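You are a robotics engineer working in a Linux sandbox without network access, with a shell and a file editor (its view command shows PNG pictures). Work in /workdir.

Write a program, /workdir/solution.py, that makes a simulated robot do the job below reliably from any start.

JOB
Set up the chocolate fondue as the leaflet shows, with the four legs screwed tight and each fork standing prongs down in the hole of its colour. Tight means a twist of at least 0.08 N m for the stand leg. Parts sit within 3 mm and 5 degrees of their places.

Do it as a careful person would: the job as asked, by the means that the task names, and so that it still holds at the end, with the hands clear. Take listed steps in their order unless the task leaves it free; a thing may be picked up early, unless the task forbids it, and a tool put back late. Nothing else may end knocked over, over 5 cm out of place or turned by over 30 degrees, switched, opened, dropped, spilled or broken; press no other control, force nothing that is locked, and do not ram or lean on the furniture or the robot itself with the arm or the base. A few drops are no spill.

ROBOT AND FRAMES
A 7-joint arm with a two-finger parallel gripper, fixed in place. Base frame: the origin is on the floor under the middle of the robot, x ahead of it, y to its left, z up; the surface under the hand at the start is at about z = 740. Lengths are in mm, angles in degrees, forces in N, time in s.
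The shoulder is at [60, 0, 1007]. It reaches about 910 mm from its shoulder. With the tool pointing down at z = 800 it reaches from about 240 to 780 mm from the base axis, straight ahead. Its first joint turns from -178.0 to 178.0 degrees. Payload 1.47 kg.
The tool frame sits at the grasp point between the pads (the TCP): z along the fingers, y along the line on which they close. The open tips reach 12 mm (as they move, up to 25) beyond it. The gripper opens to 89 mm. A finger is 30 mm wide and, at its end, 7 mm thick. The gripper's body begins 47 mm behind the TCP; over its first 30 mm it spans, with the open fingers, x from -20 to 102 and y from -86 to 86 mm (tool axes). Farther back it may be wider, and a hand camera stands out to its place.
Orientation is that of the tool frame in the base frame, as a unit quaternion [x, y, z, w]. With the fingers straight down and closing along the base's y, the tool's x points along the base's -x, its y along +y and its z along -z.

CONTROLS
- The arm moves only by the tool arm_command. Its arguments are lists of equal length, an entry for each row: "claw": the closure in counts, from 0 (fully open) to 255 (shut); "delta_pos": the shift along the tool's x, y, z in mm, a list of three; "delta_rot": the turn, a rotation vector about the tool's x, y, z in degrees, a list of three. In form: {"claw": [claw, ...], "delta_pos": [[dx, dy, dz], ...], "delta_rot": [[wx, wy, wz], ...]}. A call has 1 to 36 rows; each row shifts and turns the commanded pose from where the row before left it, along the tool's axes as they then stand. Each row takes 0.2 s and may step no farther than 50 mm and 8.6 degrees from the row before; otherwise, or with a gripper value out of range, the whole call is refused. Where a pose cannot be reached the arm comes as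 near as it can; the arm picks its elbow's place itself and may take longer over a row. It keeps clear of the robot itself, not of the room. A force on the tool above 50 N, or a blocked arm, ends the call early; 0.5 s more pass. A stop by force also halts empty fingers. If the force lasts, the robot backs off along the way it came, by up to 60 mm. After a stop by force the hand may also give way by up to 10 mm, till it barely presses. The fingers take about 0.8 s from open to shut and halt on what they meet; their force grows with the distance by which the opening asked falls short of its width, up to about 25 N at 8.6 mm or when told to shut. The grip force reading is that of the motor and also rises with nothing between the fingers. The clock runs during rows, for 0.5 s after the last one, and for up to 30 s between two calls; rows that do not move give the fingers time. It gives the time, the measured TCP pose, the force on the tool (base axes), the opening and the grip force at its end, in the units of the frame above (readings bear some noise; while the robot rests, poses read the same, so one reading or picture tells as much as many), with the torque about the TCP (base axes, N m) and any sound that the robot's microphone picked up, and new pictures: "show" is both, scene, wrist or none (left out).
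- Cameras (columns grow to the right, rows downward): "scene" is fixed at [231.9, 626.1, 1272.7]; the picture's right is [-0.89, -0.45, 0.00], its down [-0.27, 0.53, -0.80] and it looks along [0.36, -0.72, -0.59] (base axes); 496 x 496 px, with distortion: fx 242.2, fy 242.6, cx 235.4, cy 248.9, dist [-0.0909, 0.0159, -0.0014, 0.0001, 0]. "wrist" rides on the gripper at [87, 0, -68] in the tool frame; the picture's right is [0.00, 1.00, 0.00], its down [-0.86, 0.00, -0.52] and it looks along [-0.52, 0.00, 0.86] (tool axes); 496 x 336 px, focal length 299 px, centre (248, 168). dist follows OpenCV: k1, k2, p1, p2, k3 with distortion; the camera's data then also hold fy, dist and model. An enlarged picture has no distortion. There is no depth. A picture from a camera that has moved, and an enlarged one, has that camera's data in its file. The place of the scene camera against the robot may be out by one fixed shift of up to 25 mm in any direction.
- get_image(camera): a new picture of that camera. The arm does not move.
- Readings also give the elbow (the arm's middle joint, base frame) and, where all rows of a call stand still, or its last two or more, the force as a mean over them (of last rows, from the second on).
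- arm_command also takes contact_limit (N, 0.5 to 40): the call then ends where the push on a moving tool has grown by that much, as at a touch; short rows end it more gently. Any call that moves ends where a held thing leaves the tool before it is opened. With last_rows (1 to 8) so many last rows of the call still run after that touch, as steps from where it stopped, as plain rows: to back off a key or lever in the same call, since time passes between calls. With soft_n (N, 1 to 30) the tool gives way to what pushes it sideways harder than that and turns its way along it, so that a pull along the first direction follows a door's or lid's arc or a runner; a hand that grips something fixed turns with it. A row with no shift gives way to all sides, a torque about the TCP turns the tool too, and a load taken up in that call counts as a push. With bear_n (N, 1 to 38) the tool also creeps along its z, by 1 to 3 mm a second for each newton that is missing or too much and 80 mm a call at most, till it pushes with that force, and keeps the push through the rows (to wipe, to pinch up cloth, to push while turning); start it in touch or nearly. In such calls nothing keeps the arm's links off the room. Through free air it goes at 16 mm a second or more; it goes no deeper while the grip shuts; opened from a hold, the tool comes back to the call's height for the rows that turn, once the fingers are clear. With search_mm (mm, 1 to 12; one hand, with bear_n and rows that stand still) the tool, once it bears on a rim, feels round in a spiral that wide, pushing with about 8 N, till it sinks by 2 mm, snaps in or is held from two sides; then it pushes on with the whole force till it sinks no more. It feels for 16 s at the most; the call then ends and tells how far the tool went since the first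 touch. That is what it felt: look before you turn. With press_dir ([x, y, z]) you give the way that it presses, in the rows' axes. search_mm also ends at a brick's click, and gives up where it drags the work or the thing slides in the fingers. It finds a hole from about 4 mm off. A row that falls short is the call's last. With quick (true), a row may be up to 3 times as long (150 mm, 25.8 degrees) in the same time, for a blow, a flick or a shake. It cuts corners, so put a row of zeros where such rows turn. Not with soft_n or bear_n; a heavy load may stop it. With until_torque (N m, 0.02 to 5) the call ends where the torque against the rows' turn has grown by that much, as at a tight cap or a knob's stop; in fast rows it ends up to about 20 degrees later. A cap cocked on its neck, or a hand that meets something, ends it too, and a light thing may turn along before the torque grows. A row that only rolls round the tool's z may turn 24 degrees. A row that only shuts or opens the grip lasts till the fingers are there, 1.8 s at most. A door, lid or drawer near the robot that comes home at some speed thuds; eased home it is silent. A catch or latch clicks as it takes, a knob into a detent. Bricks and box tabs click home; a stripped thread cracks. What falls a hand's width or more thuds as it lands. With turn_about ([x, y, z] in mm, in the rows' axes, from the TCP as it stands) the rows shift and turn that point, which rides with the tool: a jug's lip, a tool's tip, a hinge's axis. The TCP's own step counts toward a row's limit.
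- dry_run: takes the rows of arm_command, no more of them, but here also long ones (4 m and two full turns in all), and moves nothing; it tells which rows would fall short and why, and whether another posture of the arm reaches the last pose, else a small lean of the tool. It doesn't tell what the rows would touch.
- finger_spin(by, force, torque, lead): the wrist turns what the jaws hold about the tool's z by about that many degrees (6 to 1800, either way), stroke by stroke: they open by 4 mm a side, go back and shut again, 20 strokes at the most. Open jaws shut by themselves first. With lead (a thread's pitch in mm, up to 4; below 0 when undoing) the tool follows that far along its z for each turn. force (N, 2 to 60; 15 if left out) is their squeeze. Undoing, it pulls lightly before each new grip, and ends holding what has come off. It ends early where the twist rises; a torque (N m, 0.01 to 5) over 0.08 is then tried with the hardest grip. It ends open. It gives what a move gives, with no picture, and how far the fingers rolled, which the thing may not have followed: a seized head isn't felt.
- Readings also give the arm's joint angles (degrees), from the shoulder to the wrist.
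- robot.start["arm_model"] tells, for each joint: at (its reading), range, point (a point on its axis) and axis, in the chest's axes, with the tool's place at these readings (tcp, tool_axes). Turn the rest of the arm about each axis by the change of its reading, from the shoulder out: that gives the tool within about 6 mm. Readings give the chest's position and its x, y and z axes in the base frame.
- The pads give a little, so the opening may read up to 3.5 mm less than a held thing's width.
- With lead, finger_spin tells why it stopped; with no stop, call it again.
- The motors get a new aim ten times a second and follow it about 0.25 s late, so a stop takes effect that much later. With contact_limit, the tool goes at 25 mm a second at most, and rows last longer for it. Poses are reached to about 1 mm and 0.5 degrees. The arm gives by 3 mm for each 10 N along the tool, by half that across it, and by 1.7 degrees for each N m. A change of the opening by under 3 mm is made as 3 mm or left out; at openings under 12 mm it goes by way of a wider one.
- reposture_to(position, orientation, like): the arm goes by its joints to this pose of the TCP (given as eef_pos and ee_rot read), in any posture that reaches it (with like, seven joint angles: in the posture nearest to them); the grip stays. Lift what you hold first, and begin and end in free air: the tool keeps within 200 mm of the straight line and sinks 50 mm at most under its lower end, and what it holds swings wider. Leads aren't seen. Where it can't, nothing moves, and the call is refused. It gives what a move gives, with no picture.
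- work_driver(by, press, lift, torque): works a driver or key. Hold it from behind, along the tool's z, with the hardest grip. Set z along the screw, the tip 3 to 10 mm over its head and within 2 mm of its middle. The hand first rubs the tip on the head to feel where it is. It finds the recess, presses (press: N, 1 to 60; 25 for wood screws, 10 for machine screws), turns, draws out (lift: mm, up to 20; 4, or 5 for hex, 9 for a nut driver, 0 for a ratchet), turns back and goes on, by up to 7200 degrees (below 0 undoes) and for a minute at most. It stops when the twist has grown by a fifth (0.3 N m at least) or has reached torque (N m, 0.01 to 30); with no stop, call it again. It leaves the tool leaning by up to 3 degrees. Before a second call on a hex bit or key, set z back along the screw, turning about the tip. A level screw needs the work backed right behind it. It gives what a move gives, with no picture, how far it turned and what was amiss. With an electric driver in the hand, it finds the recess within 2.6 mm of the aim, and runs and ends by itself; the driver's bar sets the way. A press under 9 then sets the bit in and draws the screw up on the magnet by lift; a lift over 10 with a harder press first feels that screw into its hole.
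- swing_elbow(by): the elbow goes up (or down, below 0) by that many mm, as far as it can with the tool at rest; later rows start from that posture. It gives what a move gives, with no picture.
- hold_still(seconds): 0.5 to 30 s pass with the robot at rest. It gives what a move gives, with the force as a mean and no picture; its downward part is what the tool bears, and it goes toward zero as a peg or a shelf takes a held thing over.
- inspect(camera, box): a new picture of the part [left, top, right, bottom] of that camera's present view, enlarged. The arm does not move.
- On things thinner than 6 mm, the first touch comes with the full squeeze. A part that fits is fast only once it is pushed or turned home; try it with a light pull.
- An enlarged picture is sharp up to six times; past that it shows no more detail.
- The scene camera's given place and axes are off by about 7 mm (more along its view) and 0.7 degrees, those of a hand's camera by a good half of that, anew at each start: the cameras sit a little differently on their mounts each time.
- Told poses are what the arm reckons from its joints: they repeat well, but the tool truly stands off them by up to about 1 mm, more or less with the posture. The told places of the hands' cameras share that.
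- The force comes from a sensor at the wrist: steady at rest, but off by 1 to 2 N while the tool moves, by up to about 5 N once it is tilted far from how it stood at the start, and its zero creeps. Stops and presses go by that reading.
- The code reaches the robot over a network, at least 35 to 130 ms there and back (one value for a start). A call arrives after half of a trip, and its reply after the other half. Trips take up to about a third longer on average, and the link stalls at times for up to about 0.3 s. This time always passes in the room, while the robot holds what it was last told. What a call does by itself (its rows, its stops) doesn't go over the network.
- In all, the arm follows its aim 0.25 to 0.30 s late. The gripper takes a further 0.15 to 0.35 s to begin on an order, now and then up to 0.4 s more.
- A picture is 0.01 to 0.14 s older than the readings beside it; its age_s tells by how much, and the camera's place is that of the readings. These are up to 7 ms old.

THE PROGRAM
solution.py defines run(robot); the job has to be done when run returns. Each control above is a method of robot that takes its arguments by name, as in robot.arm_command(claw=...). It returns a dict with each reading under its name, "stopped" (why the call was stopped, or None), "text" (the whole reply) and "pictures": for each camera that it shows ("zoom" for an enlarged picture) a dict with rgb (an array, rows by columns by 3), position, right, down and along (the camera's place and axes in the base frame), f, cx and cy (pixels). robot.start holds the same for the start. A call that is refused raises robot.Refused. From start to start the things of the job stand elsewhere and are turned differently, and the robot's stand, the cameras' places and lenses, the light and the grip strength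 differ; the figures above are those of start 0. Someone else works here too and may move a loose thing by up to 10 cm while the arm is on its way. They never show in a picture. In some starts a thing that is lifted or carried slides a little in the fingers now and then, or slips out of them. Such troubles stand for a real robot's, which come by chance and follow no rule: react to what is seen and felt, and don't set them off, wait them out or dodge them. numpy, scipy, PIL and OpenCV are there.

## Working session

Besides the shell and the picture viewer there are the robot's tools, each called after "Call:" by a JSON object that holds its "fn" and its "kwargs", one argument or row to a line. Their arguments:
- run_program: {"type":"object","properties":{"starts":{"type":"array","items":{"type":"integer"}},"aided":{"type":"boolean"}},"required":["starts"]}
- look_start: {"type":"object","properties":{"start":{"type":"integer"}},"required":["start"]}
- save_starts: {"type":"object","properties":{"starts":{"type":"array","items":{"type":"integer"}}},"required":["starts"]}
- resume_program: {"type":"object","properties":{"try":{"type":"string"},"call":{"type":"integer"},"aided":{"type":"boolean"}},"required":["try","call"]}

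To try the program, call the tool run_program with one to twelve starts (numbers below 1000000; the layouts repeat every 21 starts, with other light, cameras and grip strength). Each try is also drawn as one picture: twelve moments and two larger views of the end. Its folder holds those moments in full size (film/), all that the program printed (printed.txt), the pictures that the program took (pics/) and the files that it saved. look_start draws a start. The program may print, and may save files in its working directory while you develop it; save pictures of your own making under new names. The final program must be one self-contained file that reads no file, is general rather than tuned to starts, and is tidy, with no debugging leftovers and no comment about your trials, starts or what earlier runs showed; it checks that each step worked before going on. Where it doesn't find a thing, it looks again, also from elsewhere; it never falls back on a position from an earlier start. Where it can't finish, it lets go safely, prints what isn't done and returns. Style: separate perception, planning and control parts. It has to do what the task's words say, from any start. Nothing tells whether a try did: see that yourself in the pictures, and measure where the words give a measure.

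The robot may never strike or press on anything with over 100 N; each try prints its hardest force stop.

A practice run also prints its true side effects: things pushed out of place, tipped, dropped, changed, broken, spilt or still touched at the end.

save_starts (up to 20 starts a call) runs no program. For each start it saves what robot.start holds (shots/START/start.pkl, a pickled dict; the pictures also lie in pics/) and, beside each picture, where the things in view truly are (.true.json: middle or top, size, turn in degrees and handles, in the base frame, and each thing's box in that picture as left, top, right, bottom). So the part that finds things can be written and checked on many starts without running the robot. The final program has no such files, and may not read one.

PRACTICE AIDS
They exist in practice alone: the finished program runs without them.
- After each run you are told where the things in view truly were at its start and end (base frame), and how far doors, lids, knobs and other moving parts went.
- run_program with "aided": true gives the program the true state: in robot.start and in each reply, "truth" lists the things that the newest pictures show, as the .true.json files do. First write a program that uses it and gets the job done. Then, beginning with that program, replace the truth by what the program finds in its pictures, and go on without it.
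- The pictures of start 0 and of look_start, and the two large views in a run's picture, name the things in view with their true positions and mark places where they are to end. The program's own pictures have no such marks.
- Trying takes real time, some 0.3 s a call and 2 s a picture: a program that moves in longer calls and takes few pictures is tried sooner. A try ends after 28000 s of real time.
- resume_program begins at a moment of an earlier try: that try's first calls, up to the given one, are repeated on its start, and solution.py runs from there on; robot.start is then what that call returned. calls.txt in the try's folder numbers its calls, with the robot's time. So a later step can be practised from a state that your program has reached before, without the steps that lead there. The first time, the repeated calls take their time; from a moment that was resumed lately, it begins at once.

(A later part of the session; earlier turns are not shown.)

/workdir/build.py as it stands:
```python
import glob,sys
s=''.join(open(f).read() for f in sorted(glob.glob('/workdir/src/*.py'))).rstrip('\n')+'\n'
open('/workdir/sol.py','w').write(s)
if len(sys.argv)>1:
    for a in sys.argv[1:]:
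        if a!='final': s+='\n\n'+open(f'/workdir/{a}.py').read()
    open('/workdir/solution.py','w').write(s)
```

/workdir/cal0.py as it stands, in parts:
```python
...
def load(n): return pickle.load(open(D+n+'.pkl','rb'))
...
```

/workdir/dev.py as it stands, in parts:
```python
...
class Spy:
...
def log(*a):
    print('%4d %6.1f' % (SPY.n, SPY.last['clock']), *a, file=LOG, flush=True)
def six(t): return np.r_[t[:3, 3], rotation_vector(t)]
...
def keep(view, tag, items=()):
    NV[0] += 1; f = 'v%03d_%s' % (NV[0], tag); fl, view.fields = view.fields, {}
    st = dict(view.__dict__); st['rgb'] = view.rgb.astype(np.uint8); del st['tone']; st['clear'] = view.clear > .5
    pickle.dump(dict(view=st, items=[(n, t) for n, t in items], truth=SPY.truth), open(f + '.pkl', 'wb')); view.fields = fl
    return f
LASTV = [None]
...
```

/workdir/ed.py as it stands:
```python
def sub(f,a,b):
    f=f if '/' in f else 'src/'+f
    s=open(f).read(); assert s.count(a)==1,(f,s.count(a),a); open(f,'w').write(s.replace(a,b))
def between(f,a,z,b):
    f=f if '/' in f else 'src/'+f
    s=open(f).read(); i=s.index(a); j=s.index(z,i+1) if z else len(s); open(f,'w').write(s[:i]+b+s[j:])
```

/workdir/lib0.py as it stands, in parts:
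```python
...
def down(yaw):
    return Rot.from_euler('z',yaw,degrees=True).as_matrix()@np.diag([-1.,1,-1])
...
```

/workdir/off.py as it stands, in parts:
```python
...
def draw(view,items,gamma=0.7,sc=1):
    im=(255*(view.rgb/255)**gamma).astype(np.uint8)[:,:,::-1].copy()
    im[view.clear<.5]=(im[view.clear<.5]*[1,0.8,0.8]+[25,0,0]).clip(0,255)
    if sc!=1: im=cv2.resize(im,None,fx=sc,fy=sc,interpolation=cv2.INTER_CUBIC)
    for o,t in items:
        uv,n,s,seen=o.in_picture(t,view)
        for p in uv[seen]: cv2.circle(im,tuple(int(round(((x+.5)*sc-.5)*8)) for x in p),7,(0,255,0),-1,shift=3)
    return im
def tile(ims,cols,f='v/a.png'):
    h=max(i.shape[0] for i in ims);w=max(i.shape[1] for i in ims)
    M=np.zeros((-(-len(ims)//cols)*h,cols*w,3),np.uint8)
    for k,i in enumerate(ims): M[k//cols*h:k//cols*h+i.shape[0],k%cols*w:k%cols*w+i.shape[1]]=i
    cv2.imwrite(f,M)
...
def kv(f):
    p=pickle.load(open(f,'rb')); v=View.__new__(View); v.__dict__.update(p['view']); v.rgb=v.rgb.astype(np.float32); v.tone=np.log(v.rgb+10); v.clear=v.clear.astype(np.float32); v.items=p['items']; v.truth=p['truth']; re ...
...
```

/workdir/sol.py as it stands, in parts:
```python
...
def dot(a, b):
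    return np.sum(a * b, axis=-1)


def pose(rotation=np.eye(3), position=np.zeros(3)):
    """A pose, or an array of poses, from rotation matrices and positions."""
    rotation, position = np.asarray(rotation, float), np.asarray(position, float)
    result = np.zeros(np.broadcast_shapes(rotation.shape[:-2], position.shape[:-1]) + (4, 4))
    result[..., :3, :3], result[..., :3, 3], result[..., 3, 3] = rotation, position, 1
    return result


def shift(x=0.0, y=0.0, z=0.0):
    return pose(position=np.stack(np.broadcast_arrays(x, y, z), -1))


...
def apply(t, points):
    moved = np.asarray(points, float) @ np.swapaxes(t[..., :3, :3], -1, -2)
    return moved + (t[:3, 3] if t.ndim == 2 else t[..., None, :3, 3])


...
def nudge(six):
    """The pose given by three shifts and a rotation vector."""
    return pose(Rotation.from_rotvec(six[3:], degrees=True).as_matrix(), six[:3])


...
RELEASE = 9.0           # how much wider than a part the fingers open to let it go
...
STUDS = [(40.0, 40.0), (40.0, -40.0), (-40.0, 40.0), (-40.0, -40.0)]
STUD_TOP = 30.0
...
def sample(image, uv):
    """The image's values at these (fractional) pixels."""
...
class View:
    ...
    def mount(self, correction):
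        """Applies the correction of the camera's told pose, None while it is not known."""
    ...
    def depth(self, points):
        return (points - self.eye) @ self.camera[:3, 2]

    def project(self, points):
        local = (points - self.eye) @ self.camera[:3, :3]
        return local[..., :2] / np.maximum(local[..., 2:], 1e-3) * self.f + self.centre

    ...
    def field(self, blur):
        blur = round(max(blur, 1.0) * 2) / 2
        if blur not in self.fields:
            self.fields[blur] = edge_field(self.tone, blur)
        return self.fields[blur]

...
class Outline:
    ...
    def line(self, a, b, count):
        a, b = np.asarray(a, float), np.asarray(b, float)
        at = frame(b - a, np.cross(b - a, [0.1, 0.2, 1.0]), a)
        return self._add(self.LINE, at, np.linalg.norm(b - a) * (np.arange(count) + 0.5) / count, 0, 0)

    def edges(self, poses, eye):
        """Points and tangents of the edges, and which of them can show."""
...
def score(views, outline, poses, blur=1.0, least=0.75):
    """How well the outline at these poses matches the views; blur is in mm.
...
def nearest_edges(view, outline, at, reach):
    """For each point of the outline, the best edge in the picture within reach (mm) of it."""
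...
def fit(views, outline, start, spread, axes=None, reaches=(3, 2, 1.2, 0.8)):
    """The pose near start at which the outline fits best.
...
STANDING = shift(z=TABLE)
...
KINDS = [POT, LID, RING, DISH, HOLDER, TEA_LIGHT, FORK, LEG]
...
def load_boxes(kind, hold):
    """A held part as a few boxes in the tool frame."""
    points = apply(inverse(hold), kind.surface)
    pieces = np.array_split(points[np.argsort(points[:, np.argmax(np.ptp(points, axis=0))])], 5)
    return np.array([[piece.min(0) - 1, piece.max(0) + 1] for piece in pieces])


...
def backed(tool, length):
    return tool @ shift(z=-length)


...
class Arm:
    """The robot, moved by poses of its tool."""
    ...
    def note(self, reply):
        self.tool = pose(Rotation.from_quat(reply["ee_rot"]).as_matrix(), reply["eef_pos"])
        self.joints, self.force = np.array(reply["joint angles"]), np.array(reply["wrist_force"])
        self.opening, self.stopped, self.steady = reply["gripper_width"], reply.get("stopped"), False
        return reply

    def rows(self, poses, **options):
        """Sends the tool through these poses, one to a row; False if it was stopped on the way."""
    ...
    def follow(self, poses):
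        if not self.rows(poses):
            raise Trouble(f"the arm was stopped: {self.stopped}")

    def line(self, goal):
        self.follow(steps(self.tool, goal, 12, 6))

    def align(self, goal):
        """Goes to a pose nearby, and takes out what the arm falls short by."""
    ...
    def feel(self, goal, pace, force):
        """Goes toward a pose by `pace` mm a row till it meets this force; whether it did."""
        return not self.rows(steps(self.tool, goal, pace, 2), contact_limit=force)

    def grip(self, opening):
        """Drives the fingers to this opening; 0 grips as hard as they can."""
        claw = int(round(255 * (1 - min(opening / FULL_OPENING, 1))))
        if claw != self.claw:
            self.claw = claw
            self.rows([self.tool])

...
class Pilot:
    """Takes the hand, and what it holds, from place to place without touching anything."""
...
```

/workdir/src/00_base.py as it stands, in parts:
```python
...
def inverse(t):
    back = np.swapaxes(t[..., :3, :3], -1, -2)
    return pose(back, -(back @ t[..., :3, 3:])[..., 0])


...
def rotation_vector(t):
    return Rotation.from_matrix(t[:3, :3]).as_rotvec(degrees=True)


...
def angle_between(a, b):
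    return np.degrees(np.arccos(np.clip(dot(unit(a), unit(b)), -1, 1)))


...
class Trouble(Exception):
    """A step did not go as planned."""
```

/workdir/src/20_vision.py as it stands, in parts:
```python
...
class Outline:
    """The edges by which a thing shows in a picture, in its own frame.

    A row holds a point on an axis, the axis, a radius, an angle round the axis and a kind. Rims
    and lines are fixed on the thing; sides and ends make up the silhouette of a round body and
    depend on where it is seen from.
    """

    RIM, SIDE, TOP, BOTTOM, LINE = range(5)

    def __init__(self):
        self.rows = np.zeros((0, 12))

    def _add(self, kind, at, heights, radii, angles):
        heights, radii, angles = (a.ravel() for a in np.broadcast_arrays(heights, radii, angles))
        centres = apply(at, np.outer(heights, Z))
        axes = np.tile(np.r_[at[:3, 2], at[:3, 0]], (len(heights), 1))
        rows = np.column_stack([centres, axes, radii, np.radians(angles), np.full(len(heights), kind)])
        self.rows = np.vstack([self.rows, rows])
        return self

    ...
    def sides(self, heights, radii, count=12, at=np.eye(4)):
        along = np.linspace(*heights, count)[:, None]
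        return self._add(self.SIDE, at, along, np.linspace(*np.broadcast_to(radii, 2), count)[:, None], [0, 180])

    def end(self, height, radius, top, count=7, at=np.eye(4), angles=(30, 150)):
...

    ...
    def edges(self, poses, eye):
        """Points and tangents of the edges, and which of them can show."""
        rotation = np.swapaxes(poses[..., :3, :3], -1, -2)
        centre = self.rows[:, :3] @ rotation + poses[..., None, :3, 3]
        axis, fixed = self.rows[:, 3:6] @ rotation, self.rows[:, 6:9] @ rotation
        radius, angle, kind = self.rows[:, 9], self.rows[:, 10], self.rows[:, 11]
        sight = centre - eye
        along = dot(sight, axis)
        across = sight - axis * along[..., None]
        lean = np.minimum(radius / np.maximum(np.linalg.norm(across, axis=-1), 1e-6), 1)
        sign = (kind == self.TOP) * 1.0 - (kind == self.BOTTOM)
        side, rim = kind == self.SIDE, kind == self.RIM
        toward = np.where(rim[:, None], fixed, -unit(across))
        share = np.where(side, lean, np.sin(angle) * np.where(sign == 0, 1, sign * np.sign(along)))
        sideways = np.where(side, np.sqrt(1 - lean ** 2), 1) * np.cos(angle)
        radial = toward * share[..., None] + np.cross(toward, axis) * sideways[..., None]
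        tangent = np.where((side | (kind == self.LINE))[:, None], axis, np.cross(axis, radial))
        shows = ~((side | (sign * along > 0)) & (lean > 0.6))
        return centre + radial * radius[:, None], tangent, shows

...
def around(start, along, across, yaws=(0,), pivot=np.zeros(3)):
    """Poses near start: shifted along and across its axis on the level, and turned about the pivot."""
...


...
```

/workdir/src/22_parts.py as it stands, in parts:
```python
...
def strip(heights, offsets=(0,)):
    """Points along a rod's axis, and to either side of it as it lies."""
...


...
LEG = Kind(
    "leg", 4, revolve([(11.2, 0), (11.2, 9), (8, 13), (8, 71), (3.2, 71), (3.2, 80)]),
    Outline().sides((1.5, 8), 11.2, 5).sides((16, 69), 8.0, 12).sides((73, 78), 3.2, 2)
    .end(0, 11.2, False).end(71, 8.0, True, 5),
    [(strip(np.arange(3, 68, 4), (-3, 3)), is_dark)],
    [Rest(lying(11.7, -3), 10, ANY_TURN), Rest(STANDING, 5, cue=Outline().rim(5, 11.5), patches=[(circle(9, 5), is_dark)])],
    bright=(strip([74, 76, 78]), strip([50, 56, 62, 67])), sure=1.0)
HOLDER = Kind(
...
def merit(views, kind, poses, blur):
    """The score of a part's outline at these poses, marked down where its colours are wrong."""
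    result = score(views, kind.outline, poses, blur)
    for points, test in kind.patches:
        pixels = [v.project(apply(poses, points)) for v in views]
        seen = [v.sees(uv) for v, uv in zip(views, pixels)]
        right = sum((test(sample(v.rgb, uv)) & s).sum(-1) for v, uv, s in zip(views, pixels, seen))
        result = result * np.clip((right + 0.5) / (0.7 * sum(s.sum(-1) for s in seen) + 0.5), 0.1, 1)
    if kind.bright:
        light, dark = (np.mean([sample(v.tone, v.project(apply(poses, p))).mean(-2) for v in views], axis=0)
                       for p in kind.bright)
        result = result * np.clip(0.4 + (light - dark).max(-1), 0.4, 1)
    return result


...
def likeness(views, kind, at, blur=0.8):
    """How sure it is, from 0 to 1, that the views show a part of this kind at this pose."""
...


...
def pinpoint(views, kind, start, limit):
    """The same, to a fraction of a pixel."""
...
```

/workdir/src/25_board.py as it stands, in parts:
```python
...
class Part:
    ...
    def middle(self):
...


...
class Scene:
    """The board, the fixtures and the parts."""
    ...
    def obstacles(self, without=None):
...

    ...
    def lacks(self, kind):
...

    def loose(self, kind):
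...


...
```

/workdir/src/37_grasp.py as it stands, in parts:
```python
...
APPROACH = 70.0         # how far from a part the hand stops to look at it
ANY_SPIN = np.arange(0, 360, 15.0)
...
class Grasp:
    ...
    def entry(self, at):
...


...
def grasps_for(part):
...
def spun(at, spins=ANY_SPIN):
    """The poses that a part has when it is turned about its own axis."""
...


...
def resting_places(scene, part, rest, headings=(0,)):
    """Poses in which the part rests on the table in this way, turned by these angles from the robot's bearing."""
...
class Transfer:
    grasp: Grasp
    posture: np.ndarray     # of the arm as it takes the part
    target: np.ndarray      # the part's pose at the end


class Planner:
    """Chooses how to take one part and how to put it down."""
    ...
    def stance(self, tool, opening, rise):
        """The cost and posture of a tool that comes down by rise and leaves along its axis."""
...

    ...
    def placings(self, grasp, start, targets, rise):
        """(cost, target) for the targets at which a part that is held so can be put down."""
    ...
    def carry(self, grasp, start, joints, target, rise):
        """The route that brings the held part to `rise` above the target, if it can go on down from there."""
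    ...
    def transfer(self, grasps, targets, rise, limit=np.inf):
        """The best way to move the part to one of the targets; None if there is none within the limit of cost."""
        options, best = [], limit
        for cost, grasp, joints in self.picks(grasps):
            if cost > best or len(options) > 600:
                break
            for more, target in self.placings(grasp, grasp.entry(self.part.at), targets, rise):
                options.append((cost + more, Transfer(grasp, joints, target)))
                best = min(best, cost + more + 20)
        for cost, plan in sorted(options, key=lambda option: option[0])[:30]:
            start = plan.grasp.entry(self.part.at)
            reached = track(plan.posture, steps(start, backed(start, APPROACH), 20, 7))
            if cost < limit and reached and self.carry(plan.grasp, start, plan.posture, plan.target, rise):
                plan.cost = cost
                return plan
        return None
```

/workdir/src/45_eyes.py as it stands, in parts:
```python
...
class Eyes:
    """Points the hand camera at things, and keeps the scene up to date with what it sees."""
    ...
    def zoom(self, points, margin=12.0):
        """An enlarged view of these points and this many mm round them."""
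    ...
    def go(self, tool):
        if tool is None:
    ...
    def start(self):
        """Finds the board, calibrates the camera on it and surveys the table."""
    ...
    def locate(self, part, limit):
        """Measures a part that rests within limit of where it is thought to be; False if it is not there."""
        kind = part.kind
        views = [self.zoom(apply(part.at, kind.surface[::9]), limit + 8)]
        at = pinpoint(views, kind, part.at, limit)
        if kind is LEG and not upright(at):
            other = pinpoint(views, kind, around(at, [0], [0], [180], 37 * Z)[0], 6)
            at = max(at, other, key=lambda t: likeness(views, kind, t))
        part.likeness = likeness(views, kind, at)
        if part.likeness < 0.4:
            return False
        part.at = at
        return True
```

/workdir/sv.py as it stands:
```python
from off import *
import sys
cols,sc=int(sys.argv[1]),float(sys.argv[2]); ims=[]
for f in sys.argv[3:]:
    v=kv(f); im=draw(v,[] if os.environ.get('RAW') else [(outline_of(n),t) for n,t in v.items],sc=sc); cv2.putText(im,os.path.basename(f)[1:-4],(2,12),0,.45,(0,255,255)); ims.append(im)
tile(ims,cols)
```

View /workdir/v/a.png

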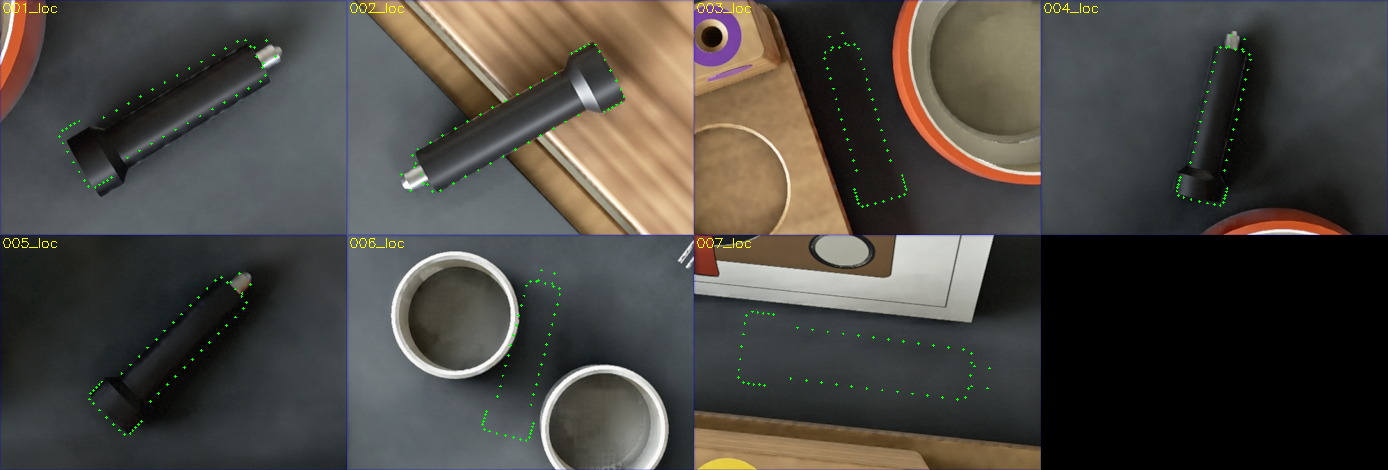

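```bash
cd /workdir && cat > t14.py <<'EOF'
from off import *
ims=[]
for n in (1,4,5,2):
    v=kv(glob.glob(f'runs/011_start0/v00{n}*')[0]); at=v.items[0][1]
    s,y=np.meshgrid(np.arange(-12,95,.16),np.arange(-20,20,.16)); P=apply(at,np.dstack([0*s,y,s])); uv=v.project(P)
    t=sample(v.tone,uv); t=np.clip((t-2.9)/(4.9-2.9),0,1)*255
    f=sample(v.field(2),uv); m=np.linalg.norm(f,axis=-1)
    ims+=[t.astype(np.uint8)[:,:,::-1],np.dstack([np.clip(m*200,0,255)]*3).astype(np.uint8)]
    print(v.depth(at[:3,3])/v.f, v.rgb.mean())
tile(ims,2)
EOF
python3 t14.py
```

```text
0.2396111210295304 48.80885
0.3249973891146734 34.71903
0.2788702635475772 20.73965
0.2347419240160551 88.47205
```

View /workdir/v/a.png

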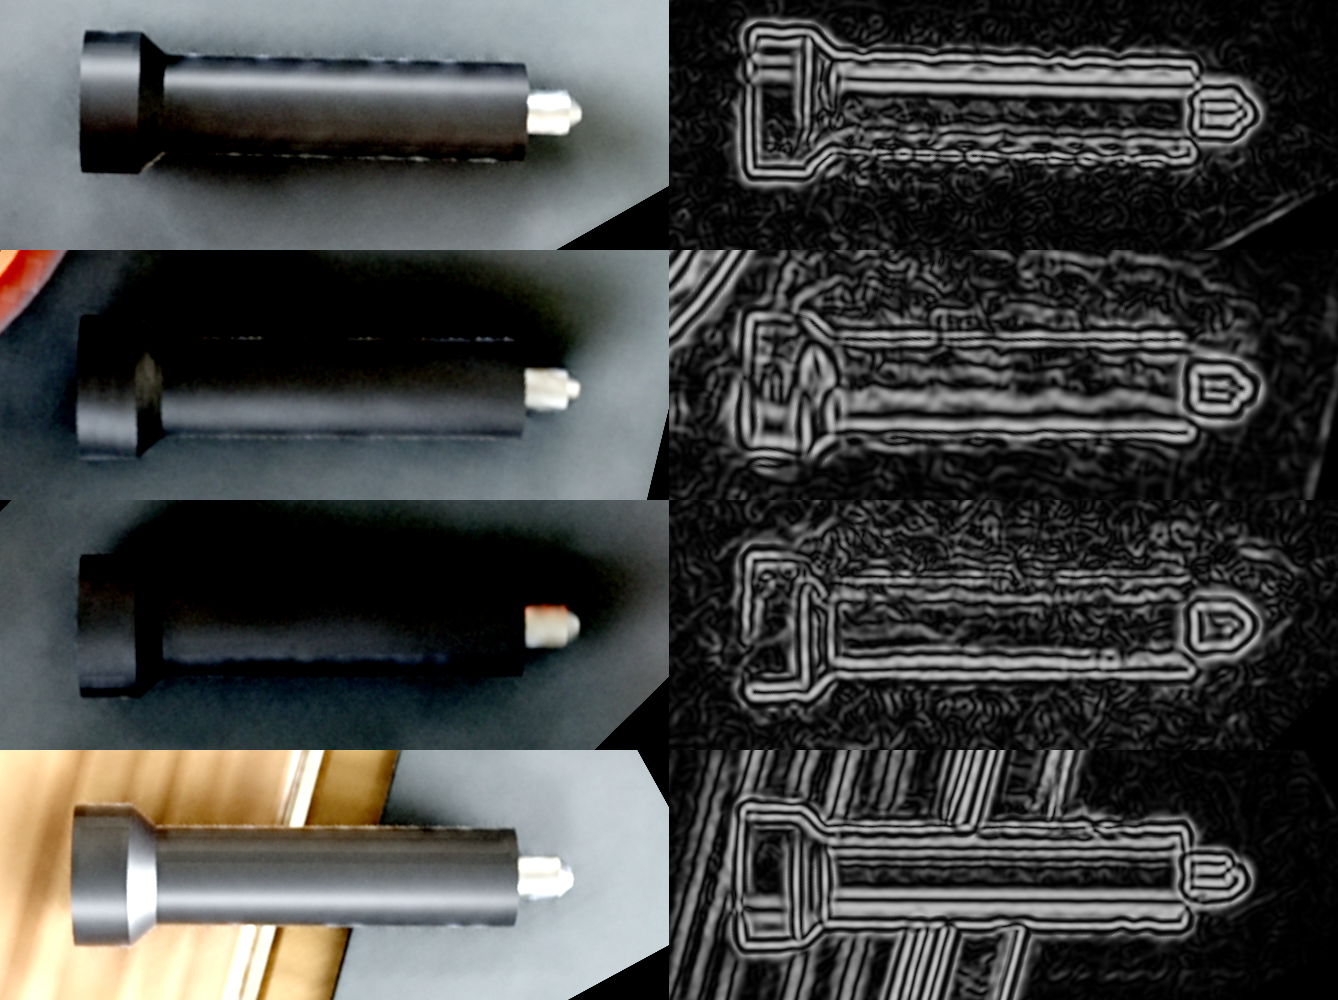

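```bash
cd /workdir && python3 - <<'EOF'
from ed import *
sub('22_parts.py',"""    Outline().sides((1.5, 8), 11.2, 5).sides((16, 69), 8.0, 12).sides((73, 78), 3.2, 2)
    .end(0, 11.2, False).end(71, 8.0, True, 5),""","""    Outline().sides((1.5, 8), 11.2, 5).sides((9.8, 12.5), (10.6, 8.4), 3).sides((16, 69), 8.0, 10)
    .sides((72.3, 76.8), 3.3, 4).sides((78, 79.3), (2.6, 1.6), 2).end(0, 11.2, False, 9).end(71, 8.0, True, 9),""")
sub('22_parts.py',"bright=(strip([74, 76, 78]), strip([50, 56, 62, 67]))","bright=(strip([73, 75, 77], (-1.8, 0, 1.8)), strip([50, 56, 62, 67], (-4, 0, 4)))")
sub('22_parts.py',"""        light, dark = (np.mean([sample(v.tone, v.project(apply(poses, p))).mean(-2) for v in views], axis=0)
                       for p in kind.bright)
        result = result * np.clip(0.4 + (light - dark).max(-1), 0.4, 1)""","""        light, dark = (np.mean([sample(v.tone, v.project(apply(poses, p))) for v in views], axis=0) for p in kind.bright)
        result = result * np.clip(0.3 + 1.2 * (light - dark.mean(-2, keepdims=True)).max(-1), 0.3, 1).mean(-1)""")
sub('20_vision.py',"""        self.rows = np.zeros((0, 12))

    def _add(self, kind, at, heights, radii, angles):
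        heights, radii, angles = (a.ravel() for a in np.broadcast_arrays(heights, radii, angles))""","""        self.rows = np.zeros((0, 13))

    def _add(self, kind, at, heights, radii, angles, taper=0.0):
        heights, radii, angles, kind, taper = (a.ravel() for a in np.broadcast_arrays(heights, radii, angles, kind, taper))""")
sub('20_vision.py',"np.radians(angles), np.full(len(heights), kind)])","np.radians(angles), kind, taper])")
sub('20_vision.py',"""        along = np.linspace(*heights, count)[:, None]
        return self._add(self.SIDE, at, along, np.linspace(*np.broadcast_to(radii, 2), count)[:, None], [0, 180])""","""        radii = np.broadcast_to(radii, 2)
        return self._add(self.SIDE, at, np.linspace(*heights, count)[:, None], np.linspace(*radii, count)[:, None],
                         [0, 180], np.diff(radii) / np.diff(heights))""")
sub('20_vision.py',"radius, angle, kind = self.rows[:, 9], self.rows[:, 10], self.rows[:, 11]","radius, angle, kind, taper = self.rows[:, 9:].T")
sub('20_vision.py',"tangent = np.where((side | (kind == self.LINE))[:, None], axis, np.cross(axis, radial))","tangent = np.where((side | (kind == self.LINE))[:, None], axis + taper[:, None] * radial, np.cross(axis, radial))")
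sub('20_vision.py',"an angle round the axis and a kind. Rims\n    and lines are fixed on the thing; sides and ends make up the silhouette of a round body and\n    depend on where it is seen from.","an angle round the axis, a kind and a\n    taper. Rims and lines are fixed on the thing; sides and ends make up the silhouette of a round\n    body and depend on where it is seen from.")
EOF
python3 build.py; cat > t15.py <<'EOF'
from off import *
import sys
ims=[]
for f in sys.argv[1:]:
    v=kv(f); n,at=v.items[0]
    if n!='leg': continue
    out=[]
    for d in ([0,0],[3,-3],[-3,3]):
        a=pinpoint([v],LEG,shift(*d)@at,6); out.append((likeness([v],LEG,a),a))
    o=pinpoint([v],LEG,around(a,[0],[0],[180],37*Z)[0],6)
    print(f[-22:],np.array([x[0] for x in out]),'flip %.2f'%likeness([v],LEG,o),np.ptp([x[1][:2,3] for x in out],axis=0))
    ims.append(draw(v,[(LEG.outline,max(out,key=lambda x:x[0])[1])],0.5,0.7))
tile(ims,4)
EOF
python3 t15.py runs/011_start0/v*.pkl
```

```text
11_start0/v001_loc.pkl [0.58 0.57 0.57] flip 0.25 [0.02 0.07]
11_start0/v002_loc.pkl [0.59 0.59 0.59] flip 0.19 [0. 0.]
11_start0/v003_loc.pkl [0.03 0.04 0.05] flip 0.04 [2.9  4.72]
11_start0/v004_loc.pkl [0.4  0.39 0.39] flip 0.11 [0.75 0.53]
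11_start0/v005_loc.pkl [0.46 0.45 0.45] flip 0.15 [0.02 0.06]
11_start0/v006_loc.pkl [0.12 0.13 0.12] flip 0.10 [0.67 1.15]
11_start0/v007_loc.pkl [0.08 0.08 0.05] flip 0.06 [13.73  4.81]
```

View /workdir/v/a.png

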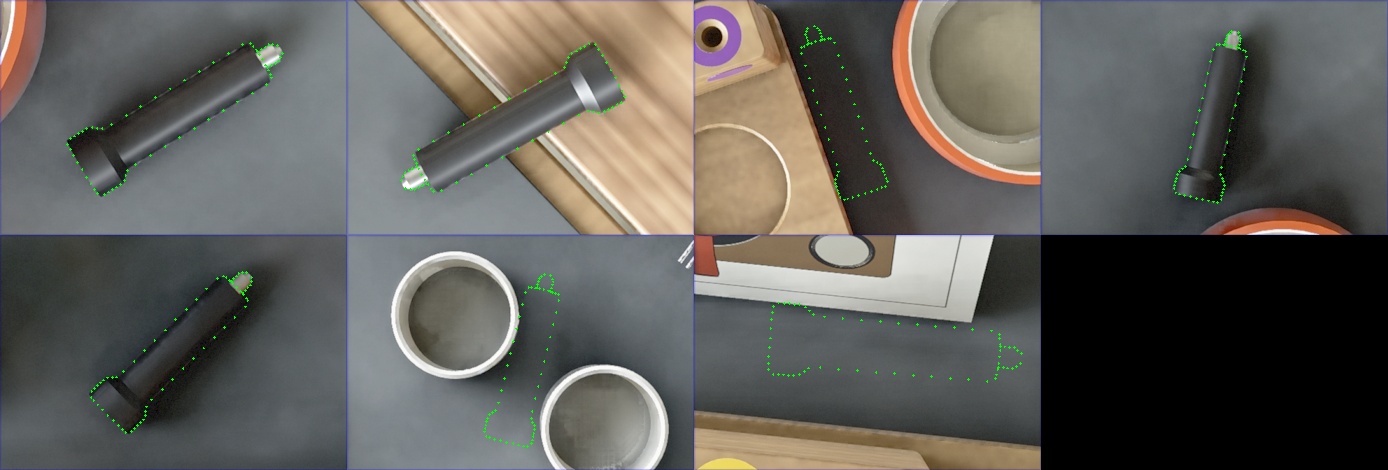

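```bash
cd /workdir && cat > src/50_hands.py <<'EOF'


# ======================================================================================
# Control: taking parts and putting them down
# ======================================================================================


class Hands:
    """Takes a part, carries it and puts it down."""

    def __init__(self, arm, pilot, eyes):
        self.arm, self.pilot, self.eyes = arm, pilot, eyes
        self.part, self.grasp = None, None

    @property
    def scene(self):
        return self.eyes.scene

    def take(self, part, choose):
        """Takes the part as the transfer that choose(part) gives has it; returns that transfer."""
        arm = self.arm
        for _ in range(3):
            plan, planned = choose(part), part.at
            arm.grip(plan.grasp.opening)
            self.pilot.go(backed(plan.grasp.entry(part.at), APPROACH), self.scene.obstacles(), plan.posture)
            if not self.eyes.locate(part, 6):
                raise Missing(part)
            if np.linalg.norm(apply(part.at, part.kind.box) - apply(planned, part.kind.box), axis=1).max() < 4:
                break
        tool = plan.grasp.entry(part.at)
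        arm.align(backed(tool, 40))
        if arm.feel(tool, 3, 5):
            raise Trouble(f"the fingers met something on their way to the {part.kind.name}")
        arm.align(tool)
        arm.grip(0)
        self.part, self.grasp = part, plan.grasp
        self.check_grip()
        return plan

    def check_grip(self):
        if not -4.5 < self.arm.opening - self.grasp.width < 3:
            raise Trouble(f"the {self.part.kind.name} is not in the grip")

    def bring(self, targets, rise):
        """Carries the held part to `rise` above the best of the targets, and returns that one."""
        arm, grasp, planner = self.arm, self.grasp, Planner(self.scene, self.part)
        options = sorted(planner.placings(grasp, arm.tool, targets, rise), key=lambda option: option[0])
        if not options:
            raise Trouble(f"the {self.part.kind.name} can't be put down as it is held")
        for _, target in options[:8]:
            route = planner.carry(grasp, arm.tool, arm.joints, target, rise)
            if route:
                arm.follow(route)
                break
        else:
            target = options[0][1]
            posture = planner.stance(target @ grasp.hold, grasp.width + RELEASE, rise)[1]
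            self.pilot.go(shift(z=rise) @ target @ grasp.hold, planner.points, posture, load_boxes(self.part.kind, grasp.hold))
        self.check_grip()
        return target

    def lower(self, target, free, force=4.0):
        """Lowers the held part from `free` above the target till it bears; returns how high it then is."""
        arm, tool = self.arm, target @ self.grasp.hold
        arm.align(shift(z=free) @ tool)
        arm.feel(shift(z=-3) @ tool, 1.0, force)
        self.check_grip()
        return arm.tool[2, 3] - tool[2, 3]

    def let_go(self, length=APPROACH):
        arm = self.arm
        self.part.at = arm.tool @ inverse(self.grasp.hold)
        arm.grip(self.grasp.width + RELEASE)
        self.part = self.grasp = None
        arm.line(backed(arm.tool, length))
EOF
python3 - <<'EOF'
from ed import *
sub('45_eyes.py',"part.likeness < 0.4","part.likeness < 0.27")
sub('00_base.py','''    """A step did not go as planned."""
''','''    """A step did not go as planned."""


class Missing(Trouble):
    """A part is not where it was last seen."""

    def __init__(self, part):
        super().__init__(f"the {part.kind.name} is not where it was")
        self.part = part
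''')
sub('37_grasp.py',"""                plan.cost = cost
                return plan""","""                plan.cost, plan.posture = cost, reached[-1]
                return plan""")
sub('37_grasp.py',"# of the arm as it takes the part","# of the arm as it comes to the part")
EOF
cat >> dev.py <<'EOF'
KN = {k.name: k for k in KINDS}
def save_state(eyes, name):
    arm = eyes.arm; arm.rows([arm.tool], show='wrist'); S = eyes.scene
    pickle.dump(dict(mount=eyes.mount, claw=arm.claw, scene={**S.__dict__, 'parts': [{**p.__dict__, 'kind': p.kind.name} for p in S.parts]}), open(name + '.state', 'wb'))
    log('STATE', name, 'call', SPY.n + BASE[0])
BASE = [0]
def load_state(eyes, f, call):
    d = pickle.load(open('/workdir/runs/' + f + '.state', 'rb')); S = Scene.__new__(Scene); S.__dict__.update(d['scene']); parts = []
    for q in S.parts:
        p = Part.__new__(Part); p.__dict__.update(q); p.kind = KN[q['kind']]; parts.append(p)
    S.parts = parts; eyes.scene = S; eyes.mount = d['mount']; eyes.lens.mount(d['mount']); eyes.arm.claw = d['claw']; BASE[0] = call
def desc(pl):
    g = pl.grasp; z = g.hold[:3, 2]; t = pl.target @ g.hold
    return 'c%d w%d h%d ln%d sk%d cam%+d tilt%d' % (pl.cost, g.width, apply(g.hold, 25 * Z)[2], round(-np.degrees(np.arcsin(z[2]))), rotation_vector(g.skew)[0], np.sign(g.hold[2, 0]), angle_between(t[:3, 2], -Z))
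def wrap_method(cls, name, after):
    f = getattr(cls, name)
    def g(self, *a, **k):
        r = f(self, *a, **k); after(self, r, *a, **k); return r
    setattr(cls, name, g)
wrap_method(Hands, 'take', lambda s, r, part, ch: log('took', part.kind.name, desc(r), 'width %.1f' % s.arm.opening, s.arm.force, s.arm.joints.round()))
wrap_method(Hands, 'lower', lambda s, r, *a, **k: log('lowered %.1f' % r, s.arm.force, 'width %.1f' % s.arm.opening))
def snap(h, tag):
    at = h.arm.tool @ inverse(h.grasp.hold); k = h.part.kind
    h.eyes.zoom(apply(at, k.surface[::9]), 15); at = h.arm.tool @ inverse(h.grasp.hold); v = LASTV[0]
    f = fit([v], k.outline, at, [2, 1, 2, 1, 2, 1], axes=h.arm.tool)
    log('snap', tag, keep(v, tag, [(k.name, at), ('board', h.scene.board)]), 'free fit', six(inverse(h.arm.tool) @ f @ h.grasp.hold), '%.2f %.2f' % (score([v], k.outline, at, .5), score([v], k.outline, f, .5)))
def setup(robot):
    global SPY
    SPY = Spy(robot); arm = Arm(SPY); pilot = Pilot(arm); eyes = Eyes(SPY, arm, pilot)
    return arm, pilot, eyes, Hands(arm, pilot, eyes)
EOF
cat > e2.py <<'EOF'
def run(robot):
    arm, pilot, eyes, h = setup(robot)
    eyes.start(); S = eyes.scene
    log('board', six(S.board), 'mount', six(eyes.mount), [ (k.name, S.lacks(k)) for k in KINDS if S.lacks(k)])
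    save_state(eyes, 'a')
    leg = min(S.loose(LEG), key=lambda p: p.middle[1])
    T = [t for at in resting_places(S, leg, STANDING)[:3] for t in spun(at, ANY_SPIN[::2])]
    pl = h.take(leg, lambda p: Planner(S, p).transfer(grasps_for(p), T, 15))
    snap(h, 'held')
    t = h.bring([pl.target], 15); snap(h, 'over')
    h.lower(t, 5); h.let_go(); eyes.locate(leg, 4)
    save_state(eyes, 'b')
    stud = S.board @ shift(*STUDS[0], STUD_TOP)
    pl = h.take(leg, lambda p: Planner(S, p).transfer([g for g in grasps_for(p) if g.cost == 0], spun(stud), 15))
    snap(h, 'held')
    t = h.bring([pl.target], 15); snap(h, 'over')
    h.lower(t, 4); snap(h, 'on')
    save_state(eyes, 'c')
    for i in range(3):
        z = arm.tool[2, 3]; arm.note(SPY.finger_spin(by=360, lead=1.0, torque=0.15)); log(arm.tool[2, 3] - z, arm.opening, arm.joints)
        eyes.zoom(apply(stud, LEG.surface[::9]), 15); keep(LASTV[0], 'spun', [('leg', stud)]); log([t for t in SPY.truth if 'leg' in t['name'] or 'board' in t['name']])
    save_state(eyes, 'd')
EOF
python3 build.py dev e2
```

```text
(no output)
```

Call:
{"fn": "run_program", "kwargs": {
  "starts": [0],
  "aided": true
}}

```text
start 0: the program ran to its end; ended at 286 s after 130 calls; force stops 0; side effects: fondue leg3 is still touched; picture: runs/012_start0/film.png
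truly, at the start (base frame, mm): fondue board middle [635.0, -20.0, 782.0], turned -90.0 degrees; tea light holder middle [471.0, 9.0, 748.0], turned 108.0 degrees; tea light middle [447.0, 95.0, 749.0], turned 156.0 degrees; pot ring middle [458.0, -300.0, 747.0], turned -59.0 degrees; fondue pot middle [665.0, -318.0, 771.0], turned 0.0 degrees; fondue pot lid middle [415.0, -127.0, 760.0], turned 171.0 degrees; dipping dish middle [371.0, 141.0, 756.0], turned 14.0 degrees; dipping dish middle [386.0, 432.0, 756.0], turned 86.0 degrees; dipping dish middle [492.0, 262.0, 756.0], turned -96.0 degrees; dipping dish middle [494.0, 344.0, 756.0], turned 156.0 degrees; fondue fork middle [656.0, 272.0, 764.0], turned -92.0 degrees; fondue fork middle [659.0, 386.0, 764.0], turned -92.0 degrees; fondue fork middle [653.0, 196.0, 764.0], turned -92.0 degrees; fondue fork middle [657.0, 310.0, 764.0], turned -92.0 degrees; fondue fork middle [654.0, 234.0, 764.0], turned -92.0 degrees; fondue fork middle [658.0, 348.0, 764.0], turned -92.0 degrees
truly, at the end (base frame, mm): fondue board middle [635.0, -20.0, 782.0], turned -90.0 degrees; tea light holder middle [471.0, 9.0, 748.0], turned 108.0 degrees; tea light middle [447.0, 95.0, 749.0], turned 156.0 degrees; pot ring middle [458.0, -300.0, 747.0], turned -59.0 degrees; fondue pot middle [665.0, -318.0, 771.0], turned 0.0 degrees; fondue pot lid middle [415.0, -127.0, 760.0], turned 171.0 degrees; dipping dish middle [371.0, 141.0, 756.0], turned 14.0 degrees; dipping dish middle [386.0, 432.0, 756.0], turned 86.0 degrees; dipping dish middle [492.0, 262.0, 756.0], turned -96.0 degrees; dipping dish middle [494.0, 344.0, 756.0], turned 156.0 degrees; fondue fork middle [656.0, 272.0, 764.0], turned -92.0 degrees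; fondue fork middle [659.0, 386.0, 764.0], turned -92.0 degrees; fondue fork middle [653.0, 196.0, 764.0], turned -92.0 degrees; fondue fork middle [657.0, 310.0, 764.0], turned -92.0 degrees; fondue fork middle [654.0, 234.0, 764.0], turned -92.0 degrees; fondue fork middle [658.0, 348.0, 764.0], turned -92.0 degrees
```

```bash
cd /workdir && cat runs/012_start0/log.txt | cut -c1-520; python3 sv.py 4 0.8 $(ls runs/012_start0/v*.pkl | tail -12)
```

```text
   1    3.2 reposture True [ 510.    0. 1100.] [ 0.  0.  0. -0. -0. -0.  0.]
  53  107.3 locate leg True 0.60 [ 584.3 -349.2  749.6] moved [ 0.5 -0.3 -0. ] -0.1 v001_loc
  56  110.8 locate leg True 0.57 [ 558.9 -481.2  749.6] moved [ 0.6 -0.3  0. ] 0.5 v002_loc
  59  116.5 locate leg True 0.50 [788.7 -69.3 749.6] moved [-0.1 -0.6  0. ] -0.1 v003_loc
  62  120.6 locate leg True 0.42 [ 763.  -297.1  749.6] moved [4.1 3.3 0. ] -4.4 v004_loc
  62  120.6 board [635.  -20.5 739.8   0.    0.    0. ] mount [-1.9  0.6  4.1  0.3  0.  -0.3] []
  63  121.6 STATE a call 63
  66  135.3 reposture True [ 411.3 -281.2 1100. ] [ 1.  0. -1. -0. -0.  0. -0.]
  69  140.0 locate leg True 0.56 [ 559.3 -481.   749.6] moved [0.4 0.1 0. ] -0.0 v005_loc
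  79  153.0 took leg c49 w16 h44 ln40 sk0 cam-1 tilt50 width 16.0 [-0.5  0.1  0.5] [-31.  51.  -2.  82. -57.  49. 114.]
  81  154.1 snap held v006_held free fit [-0.8 -0.8  2.1 -0.2 -0.7  0.6] 0.44 0.59
  84  160.5 snap over v007_over free fit [-1.1 -0.4  3.2 -0.3 -0.6  0.6] 0.51 0.51
  89  166.6    > arm_command {'contact_limit': 4.0} | wrist_force: [0.1, 0.1, 0.0] ; ft_torque: [0.01, 0.01, 0.04] ; gripper_width: 16.0 ; joints allow a turn about the tool's z of: [150.0, -260.0] ; stopped in row 7: the force on the tool changed by as much as was asked; the commanded pose now lies on the row's line, as far along as the tool got
  89  166.6 lowered 0.9 [0.1 0.1 0. ] width 16.0
  93  170.6 locate leg True 0.50 [ 369.1 -366.2  780.9] moved [0.2 1.6 0. ] 0.0 v008_loc
  94  171.5 STATE b call 94
  97  177.7 reposture True [ 350.1 -344.  1100. ] [-8.  0.  7. -0.  1.  0. -1.]
 100  181.6 locate leg True 0.43 [ 370.2 -363.8  780.9] moved [1.1 2.3 0. ] 0.0 v009_loc
 110  194.5 took leg c3 w16 h46 ln90 sk0 cam+0 tilt0 width 16.0 [-0.2  0.1  0.1] [-54.  15.   4. 125.  -1.  40.   2.]
 112  195.6 snap held v010_held free fit [-0.7  0.2  0.3 -0.   1.9  0. ] 0.30 0.45
 115  202.3 snap over v011_over free fit [ 1.3  0.6 -0.7  0.1  0.1 -0. ] 0.23 0.49
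 117  205.5    > arm_command {'contact_limit': 4.0} | wrist_force: [-0.1, 0.0, 0.1] ; ft_torque: [0.03, 0.01, 0.02] ; gripper_width: 16.0 ; joints allow a turn about the tool's z of: [200.0, -210.0] ; stopped in row 7: the force on the tool changed by as much as was asked; the commanded pose now lies on the row's line, as far along as the tool got
 117  205.5 lowered -2.0 [-0.1  0.   0.1] width 16.0
 119  206.6 snap on v012_on free fit [ 1.3  0.2 -0.2 -0.  -0.1  0. ] 0.31 0.50
 120  207.5 STATE c call 120
 121  226.2    > finger_spin {'by': 360, 'lead': 1.0, 'torque': 0.15} | wrist_force: [-0.1, -0.1, 0.3] ; mean force: [-0.05, -0.31, 0.22] ; ft_torque: [0.01, -0.01, 0.0] ; gripper_width: 25.4 ; fingers rolled: 360.0 ; strokes: 3
 121  226.2 -0.7000000000000455 25.4 [ 18.9  37.4 -21.9  88.8  15.9  56.7 172.7]
 123  227.3 [{'name': 'fondue board', 'centre': [635.0, -20.0, 782.0], 'size': [344.0, 180.0, 84.0], 'yaw': -90.0, 'tilt': 0, 'foot_top_z': [740.0, 824.0]}]
 124  254.9    > finger_spin {'by': 360, 'lead': 1.0, 'torque': 0.15} | wrist_force: [-0.1, -0.1, 0.1] ; mean force: [-0.17, -0.19, -0.01] ; ft_torque: [0.02, -0.02, 0.0] ; gripper_width: 25.4 ; fingers rolled: 360.0 ; strokes: 3
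 124  254.9 -1.2999999999999545 25.4 [ 22.4  38.4 -26.5  88.7  19.3  57.4 170.9]
 126  255.9 [{'name': 'fondue board', 'centre': [635.0, -20.0, 782.0], 'size': [344.0, 180.0, 84.0], 'yaw': -90.0, 'tilt': 0, 'foot_top_z': [740.0, 824.0]}]
 127  283.2    > finger_spin {'by': 360, 'lead': 1.0, 'torque': 0.15} | wrist_force: [-0.3, -0.3, 0.2] ; mean force: [-0.16, -0.16, 0.2] ; ft_torque: [0.04, -0.04, 0.01] ; gripper_width: 25.4 ; fingers rolled: 360.0 ; strokes: 3
 127  283.2 -0.6000000000000227 25.4 [ 24.2  39.3 -29.1  88.4  21.4  57.9 170. ]
 129  284.2 [{'name': 'fondue board', 'centre': [635.0, -20.0, 782.0], 'size': [344.0, 180.0, 84.0], 'yaw': -90.0, 'tilt': 0, 'foot_top_z': [740.0, 824.0]}]
 130  285.5 STATE d call 130
```

View /workdir/v/a.png

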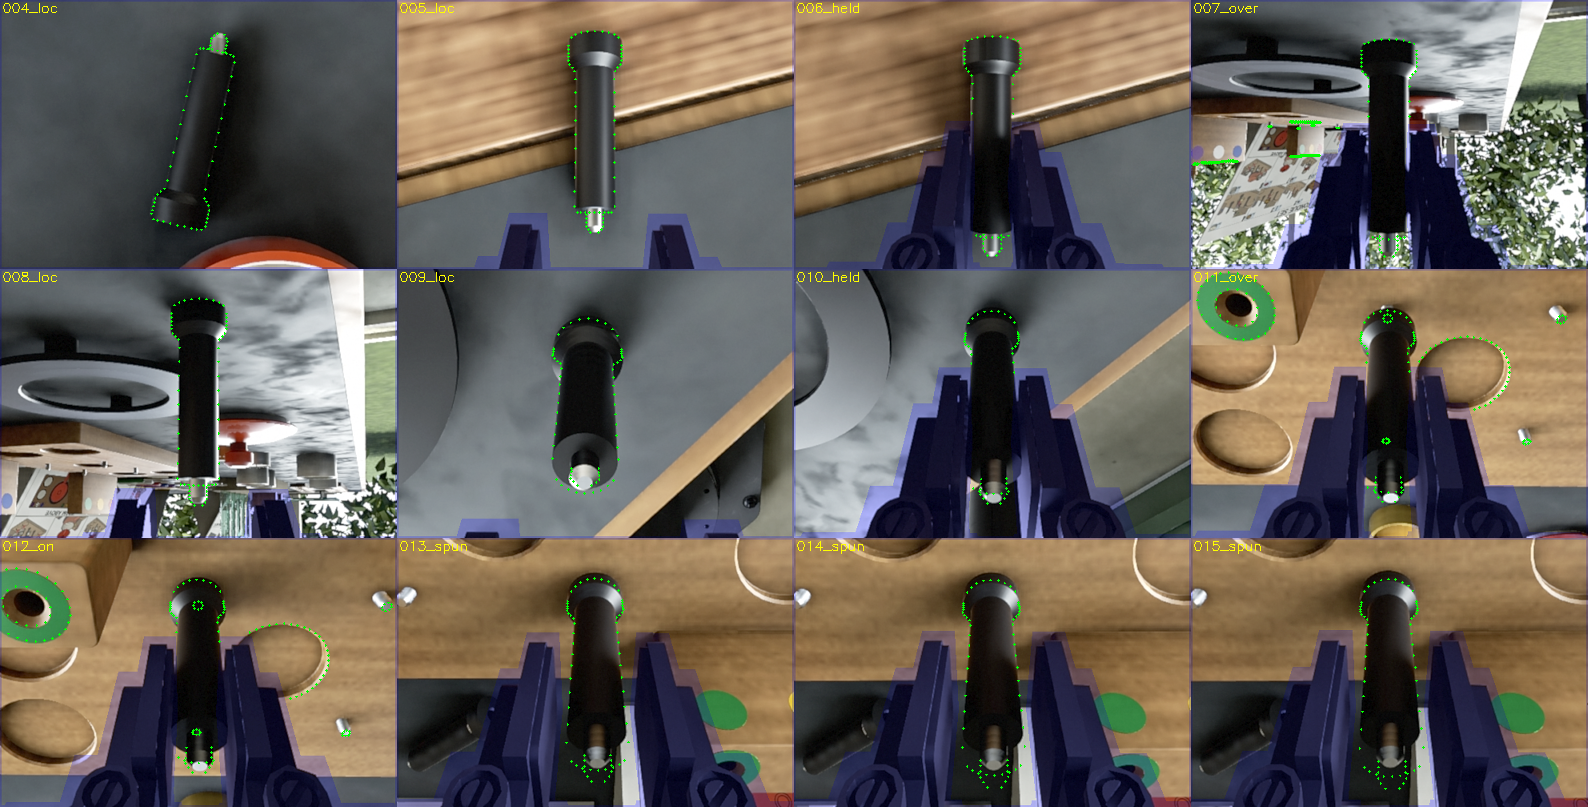

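```bash
cd /workdir && ls -l --time-style=+%T runs/012_start0/*.pkl runs/012_start0/*.state runs/012_start0/solution.py runs/012_start0/film.png | awk '{print $6,$7}' | sort | sed 's/runs.012_start0.//' | tr '\n' ' '; echo; for i in 0 1 2 3 4 5 6 7 8 9; do ls -l --time-style=+%T runs/008_start$i/*.pkl | awk '{print $6}' | sort | sed -n '1p;$p' | tr '\n' ' '; echo -n '| '; done; echo; tail -3 runs/008_start0/calls.txt | cut -c1-200; ps aux --sort=-%cpu | head -5 | cut -c1-200
```

```text
00:00:00 film.png 09:10:51 solution.py 09:13:19 v001_loc.pkl 09:13:23 v002_loc.pkl 09:13:30 v003_loc.pkl 09:13:35 v004_loc.pkl 09:13:37 a.state 09:14:02 v005_loc.pkl 09:14:19 v006_held.pkl 09:14:32 v007_over.pkl 09:14:47 v008_loc.pkl 09:14:49 b.state 09:15:00 v009_loc.pkl 09:15:17 v010_held.pkl 09:15:30 v011_over.pkl 09:15:39 v012_on.pkl 09:15:41 c.state 09:16:15 v013_spun.pkl 09:16:56 v014_spun.pkl 09:17:50 v015_spun.pkl 09:17:53 d.state 
07:37:33 07:38:14 | 07:37:09 07:37:41 | 07:36:48 07:37:23 | 07:36:46 07:37:15 | 07:37:12 07:37:42 | 07:37:34 07:38:02 | 07:37:11 07:37:43 | 07:36:48 07:37:23 | 07:36:48 07:37:19 | 07:37:13 07:37:44 | 
28 37.2 s get_image
29 40.4 s reposture_to
30 40.4 s get_image
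USER       PID %CPU %MEM    VSZ   RSS TTY      STAT START   TIME COMMAND
root      2886  0.2  0.0      0     0 ?        I    08:51   0:04 [kdamond.0]
root         1  0.2  0.3  65024 13160 ?        S<Ll 07:15   0:17 /process_api --firecracker-init --addr 0.0.0.0:2024 --max-ws-buffer-size 32768 --block-local-connections --log-vsock-port 5002 --contro
root      3253  0.0  0.0      0     0 ?        I    09:18   0:00 [kworker/0:2-events]
```

```bash
cd /workdir && cat > dimfit.py <<'EOF'
from off import *
def dimfit(make,p0,sp,files,reaches=(1.5,1,.7,.5),psp=(2,2,2,1,1,1),idx=0):
    V=[kv(f) for f in files]; A=[v.items[idx][1] for v in V]; n=len(p0); p0=np.array(p0,float); sp=np.array(sp,float); psp=np.array(psp,float)
    A=[fit([v],make(*p0),a,psp) for v,a in zip(V,A)]
    def at(x,i): c=pose(position=A[i][:3,3]); return c@nudge(x[n+6*i:n+6*i+6]*psp)@inverse(c)@A[i]
    x=np.zeros(n+6*len(V))
    for r in reaches:
        o=make(*(p0+x[:n]*sp)); M=[nearest_edges(v,o,at(x,i),r) for i,v in enumerate(V)]
        def res(x):
            o=make(*(p0+x[:n]*sp)); out=[]
            for i,(v,(f,nr,sc,w)) in enumerate(zip(V,M)):
                m=dot(v.project(o.edges(at(x,i),v.eye)[0])-f,nr)*sc/(r/4); out.append(np.sqrt(w*np.log1p(m*m))*np.sign(m))
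            return np.concatenate(out+[x*.5])
        x=least_squares(res,x,max_nfev=10).x
    p=p0+x[:n]*sp; o=make(*p); print(p)
    for i,v in enumerate(V): 
        d=inverse(v.tool)@at(x,i)@inverse(v.items[idx][1])@v.tool; print(files[i][-16:],d[:3,3],rotation_vector(d),'%.2f'%score([v],o,at(x,i),.3))
    tile([draw(v,[(o,at(x,i))],.6) for i,v in enumerate(V)][:6],3)
    return p
EOF
cat > t16.py <<'EOF'
from dimfit import *
def make(rf,hf,hc,sh,rp,hp,rt,ht): return (Outline().sides((1.5,hf-1),rf,8).sides((hf+.7,hc-.7),(rf-(rf-8)*.7/(hc-hf),8+(rf-8)*.7/(hc-hf)),4).sides((16,69),8.0,20).sides((72.3,hp-.7),rp,5).end(0,rf,False,9).end(sh,8.0,True,13).end(ht,rt,True,7).end(hp,rp,True,7).end(hf,rf,True,9,angles=(-150,-30)))
dimfit(make,[11.2,9,13,71,3.3,77.5,1.5,80],[.5,1,1,1,.3,1,.5,1],[glob.glob(f'runs/012_start0/v0{n:02d}*')[0] for n in (5,6,7,8,11,12,1,2)])
EOF
python3 t16.py
```

```text
[11.52  9.11 13.73 71.86  3.43 79.12  2.34 81.25]
rt0/v005_loc.pkl [ 3.36 -0.52  4.42] [-0.27 -2.38  0.32] 0.50
t0/v006_held.pkl [-1.11 -0.99  3.83] [-0.44 -1.43  0.53] 0.56
t0/v007_over.pkl [-0.4   0.79  4.52] [ 0.44 -2.69 -0.54] 0.45
rt0/v008_loc.pkl [0.37 0.46 3.66] [ 0.21 -0.62 -0.26] 0.57
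t0/v011_over.pkl [0.49 0.56 2.83] [ 0.09 -1.02 -0.  ] 0.46
art0/v012_on.pkl [-0.66  0.31  3.05] [ 0.14 -0.07  0.  ] 0.40
rt0/v001_loc.pkl [-3.13  2.34  7.88] [ 0.54 -0.43  0.44] 0.57
rt0/v002_loc.pkl [-2.98  4.93  9.72] [ 0.83 -0.48  0.23] 0.58
```

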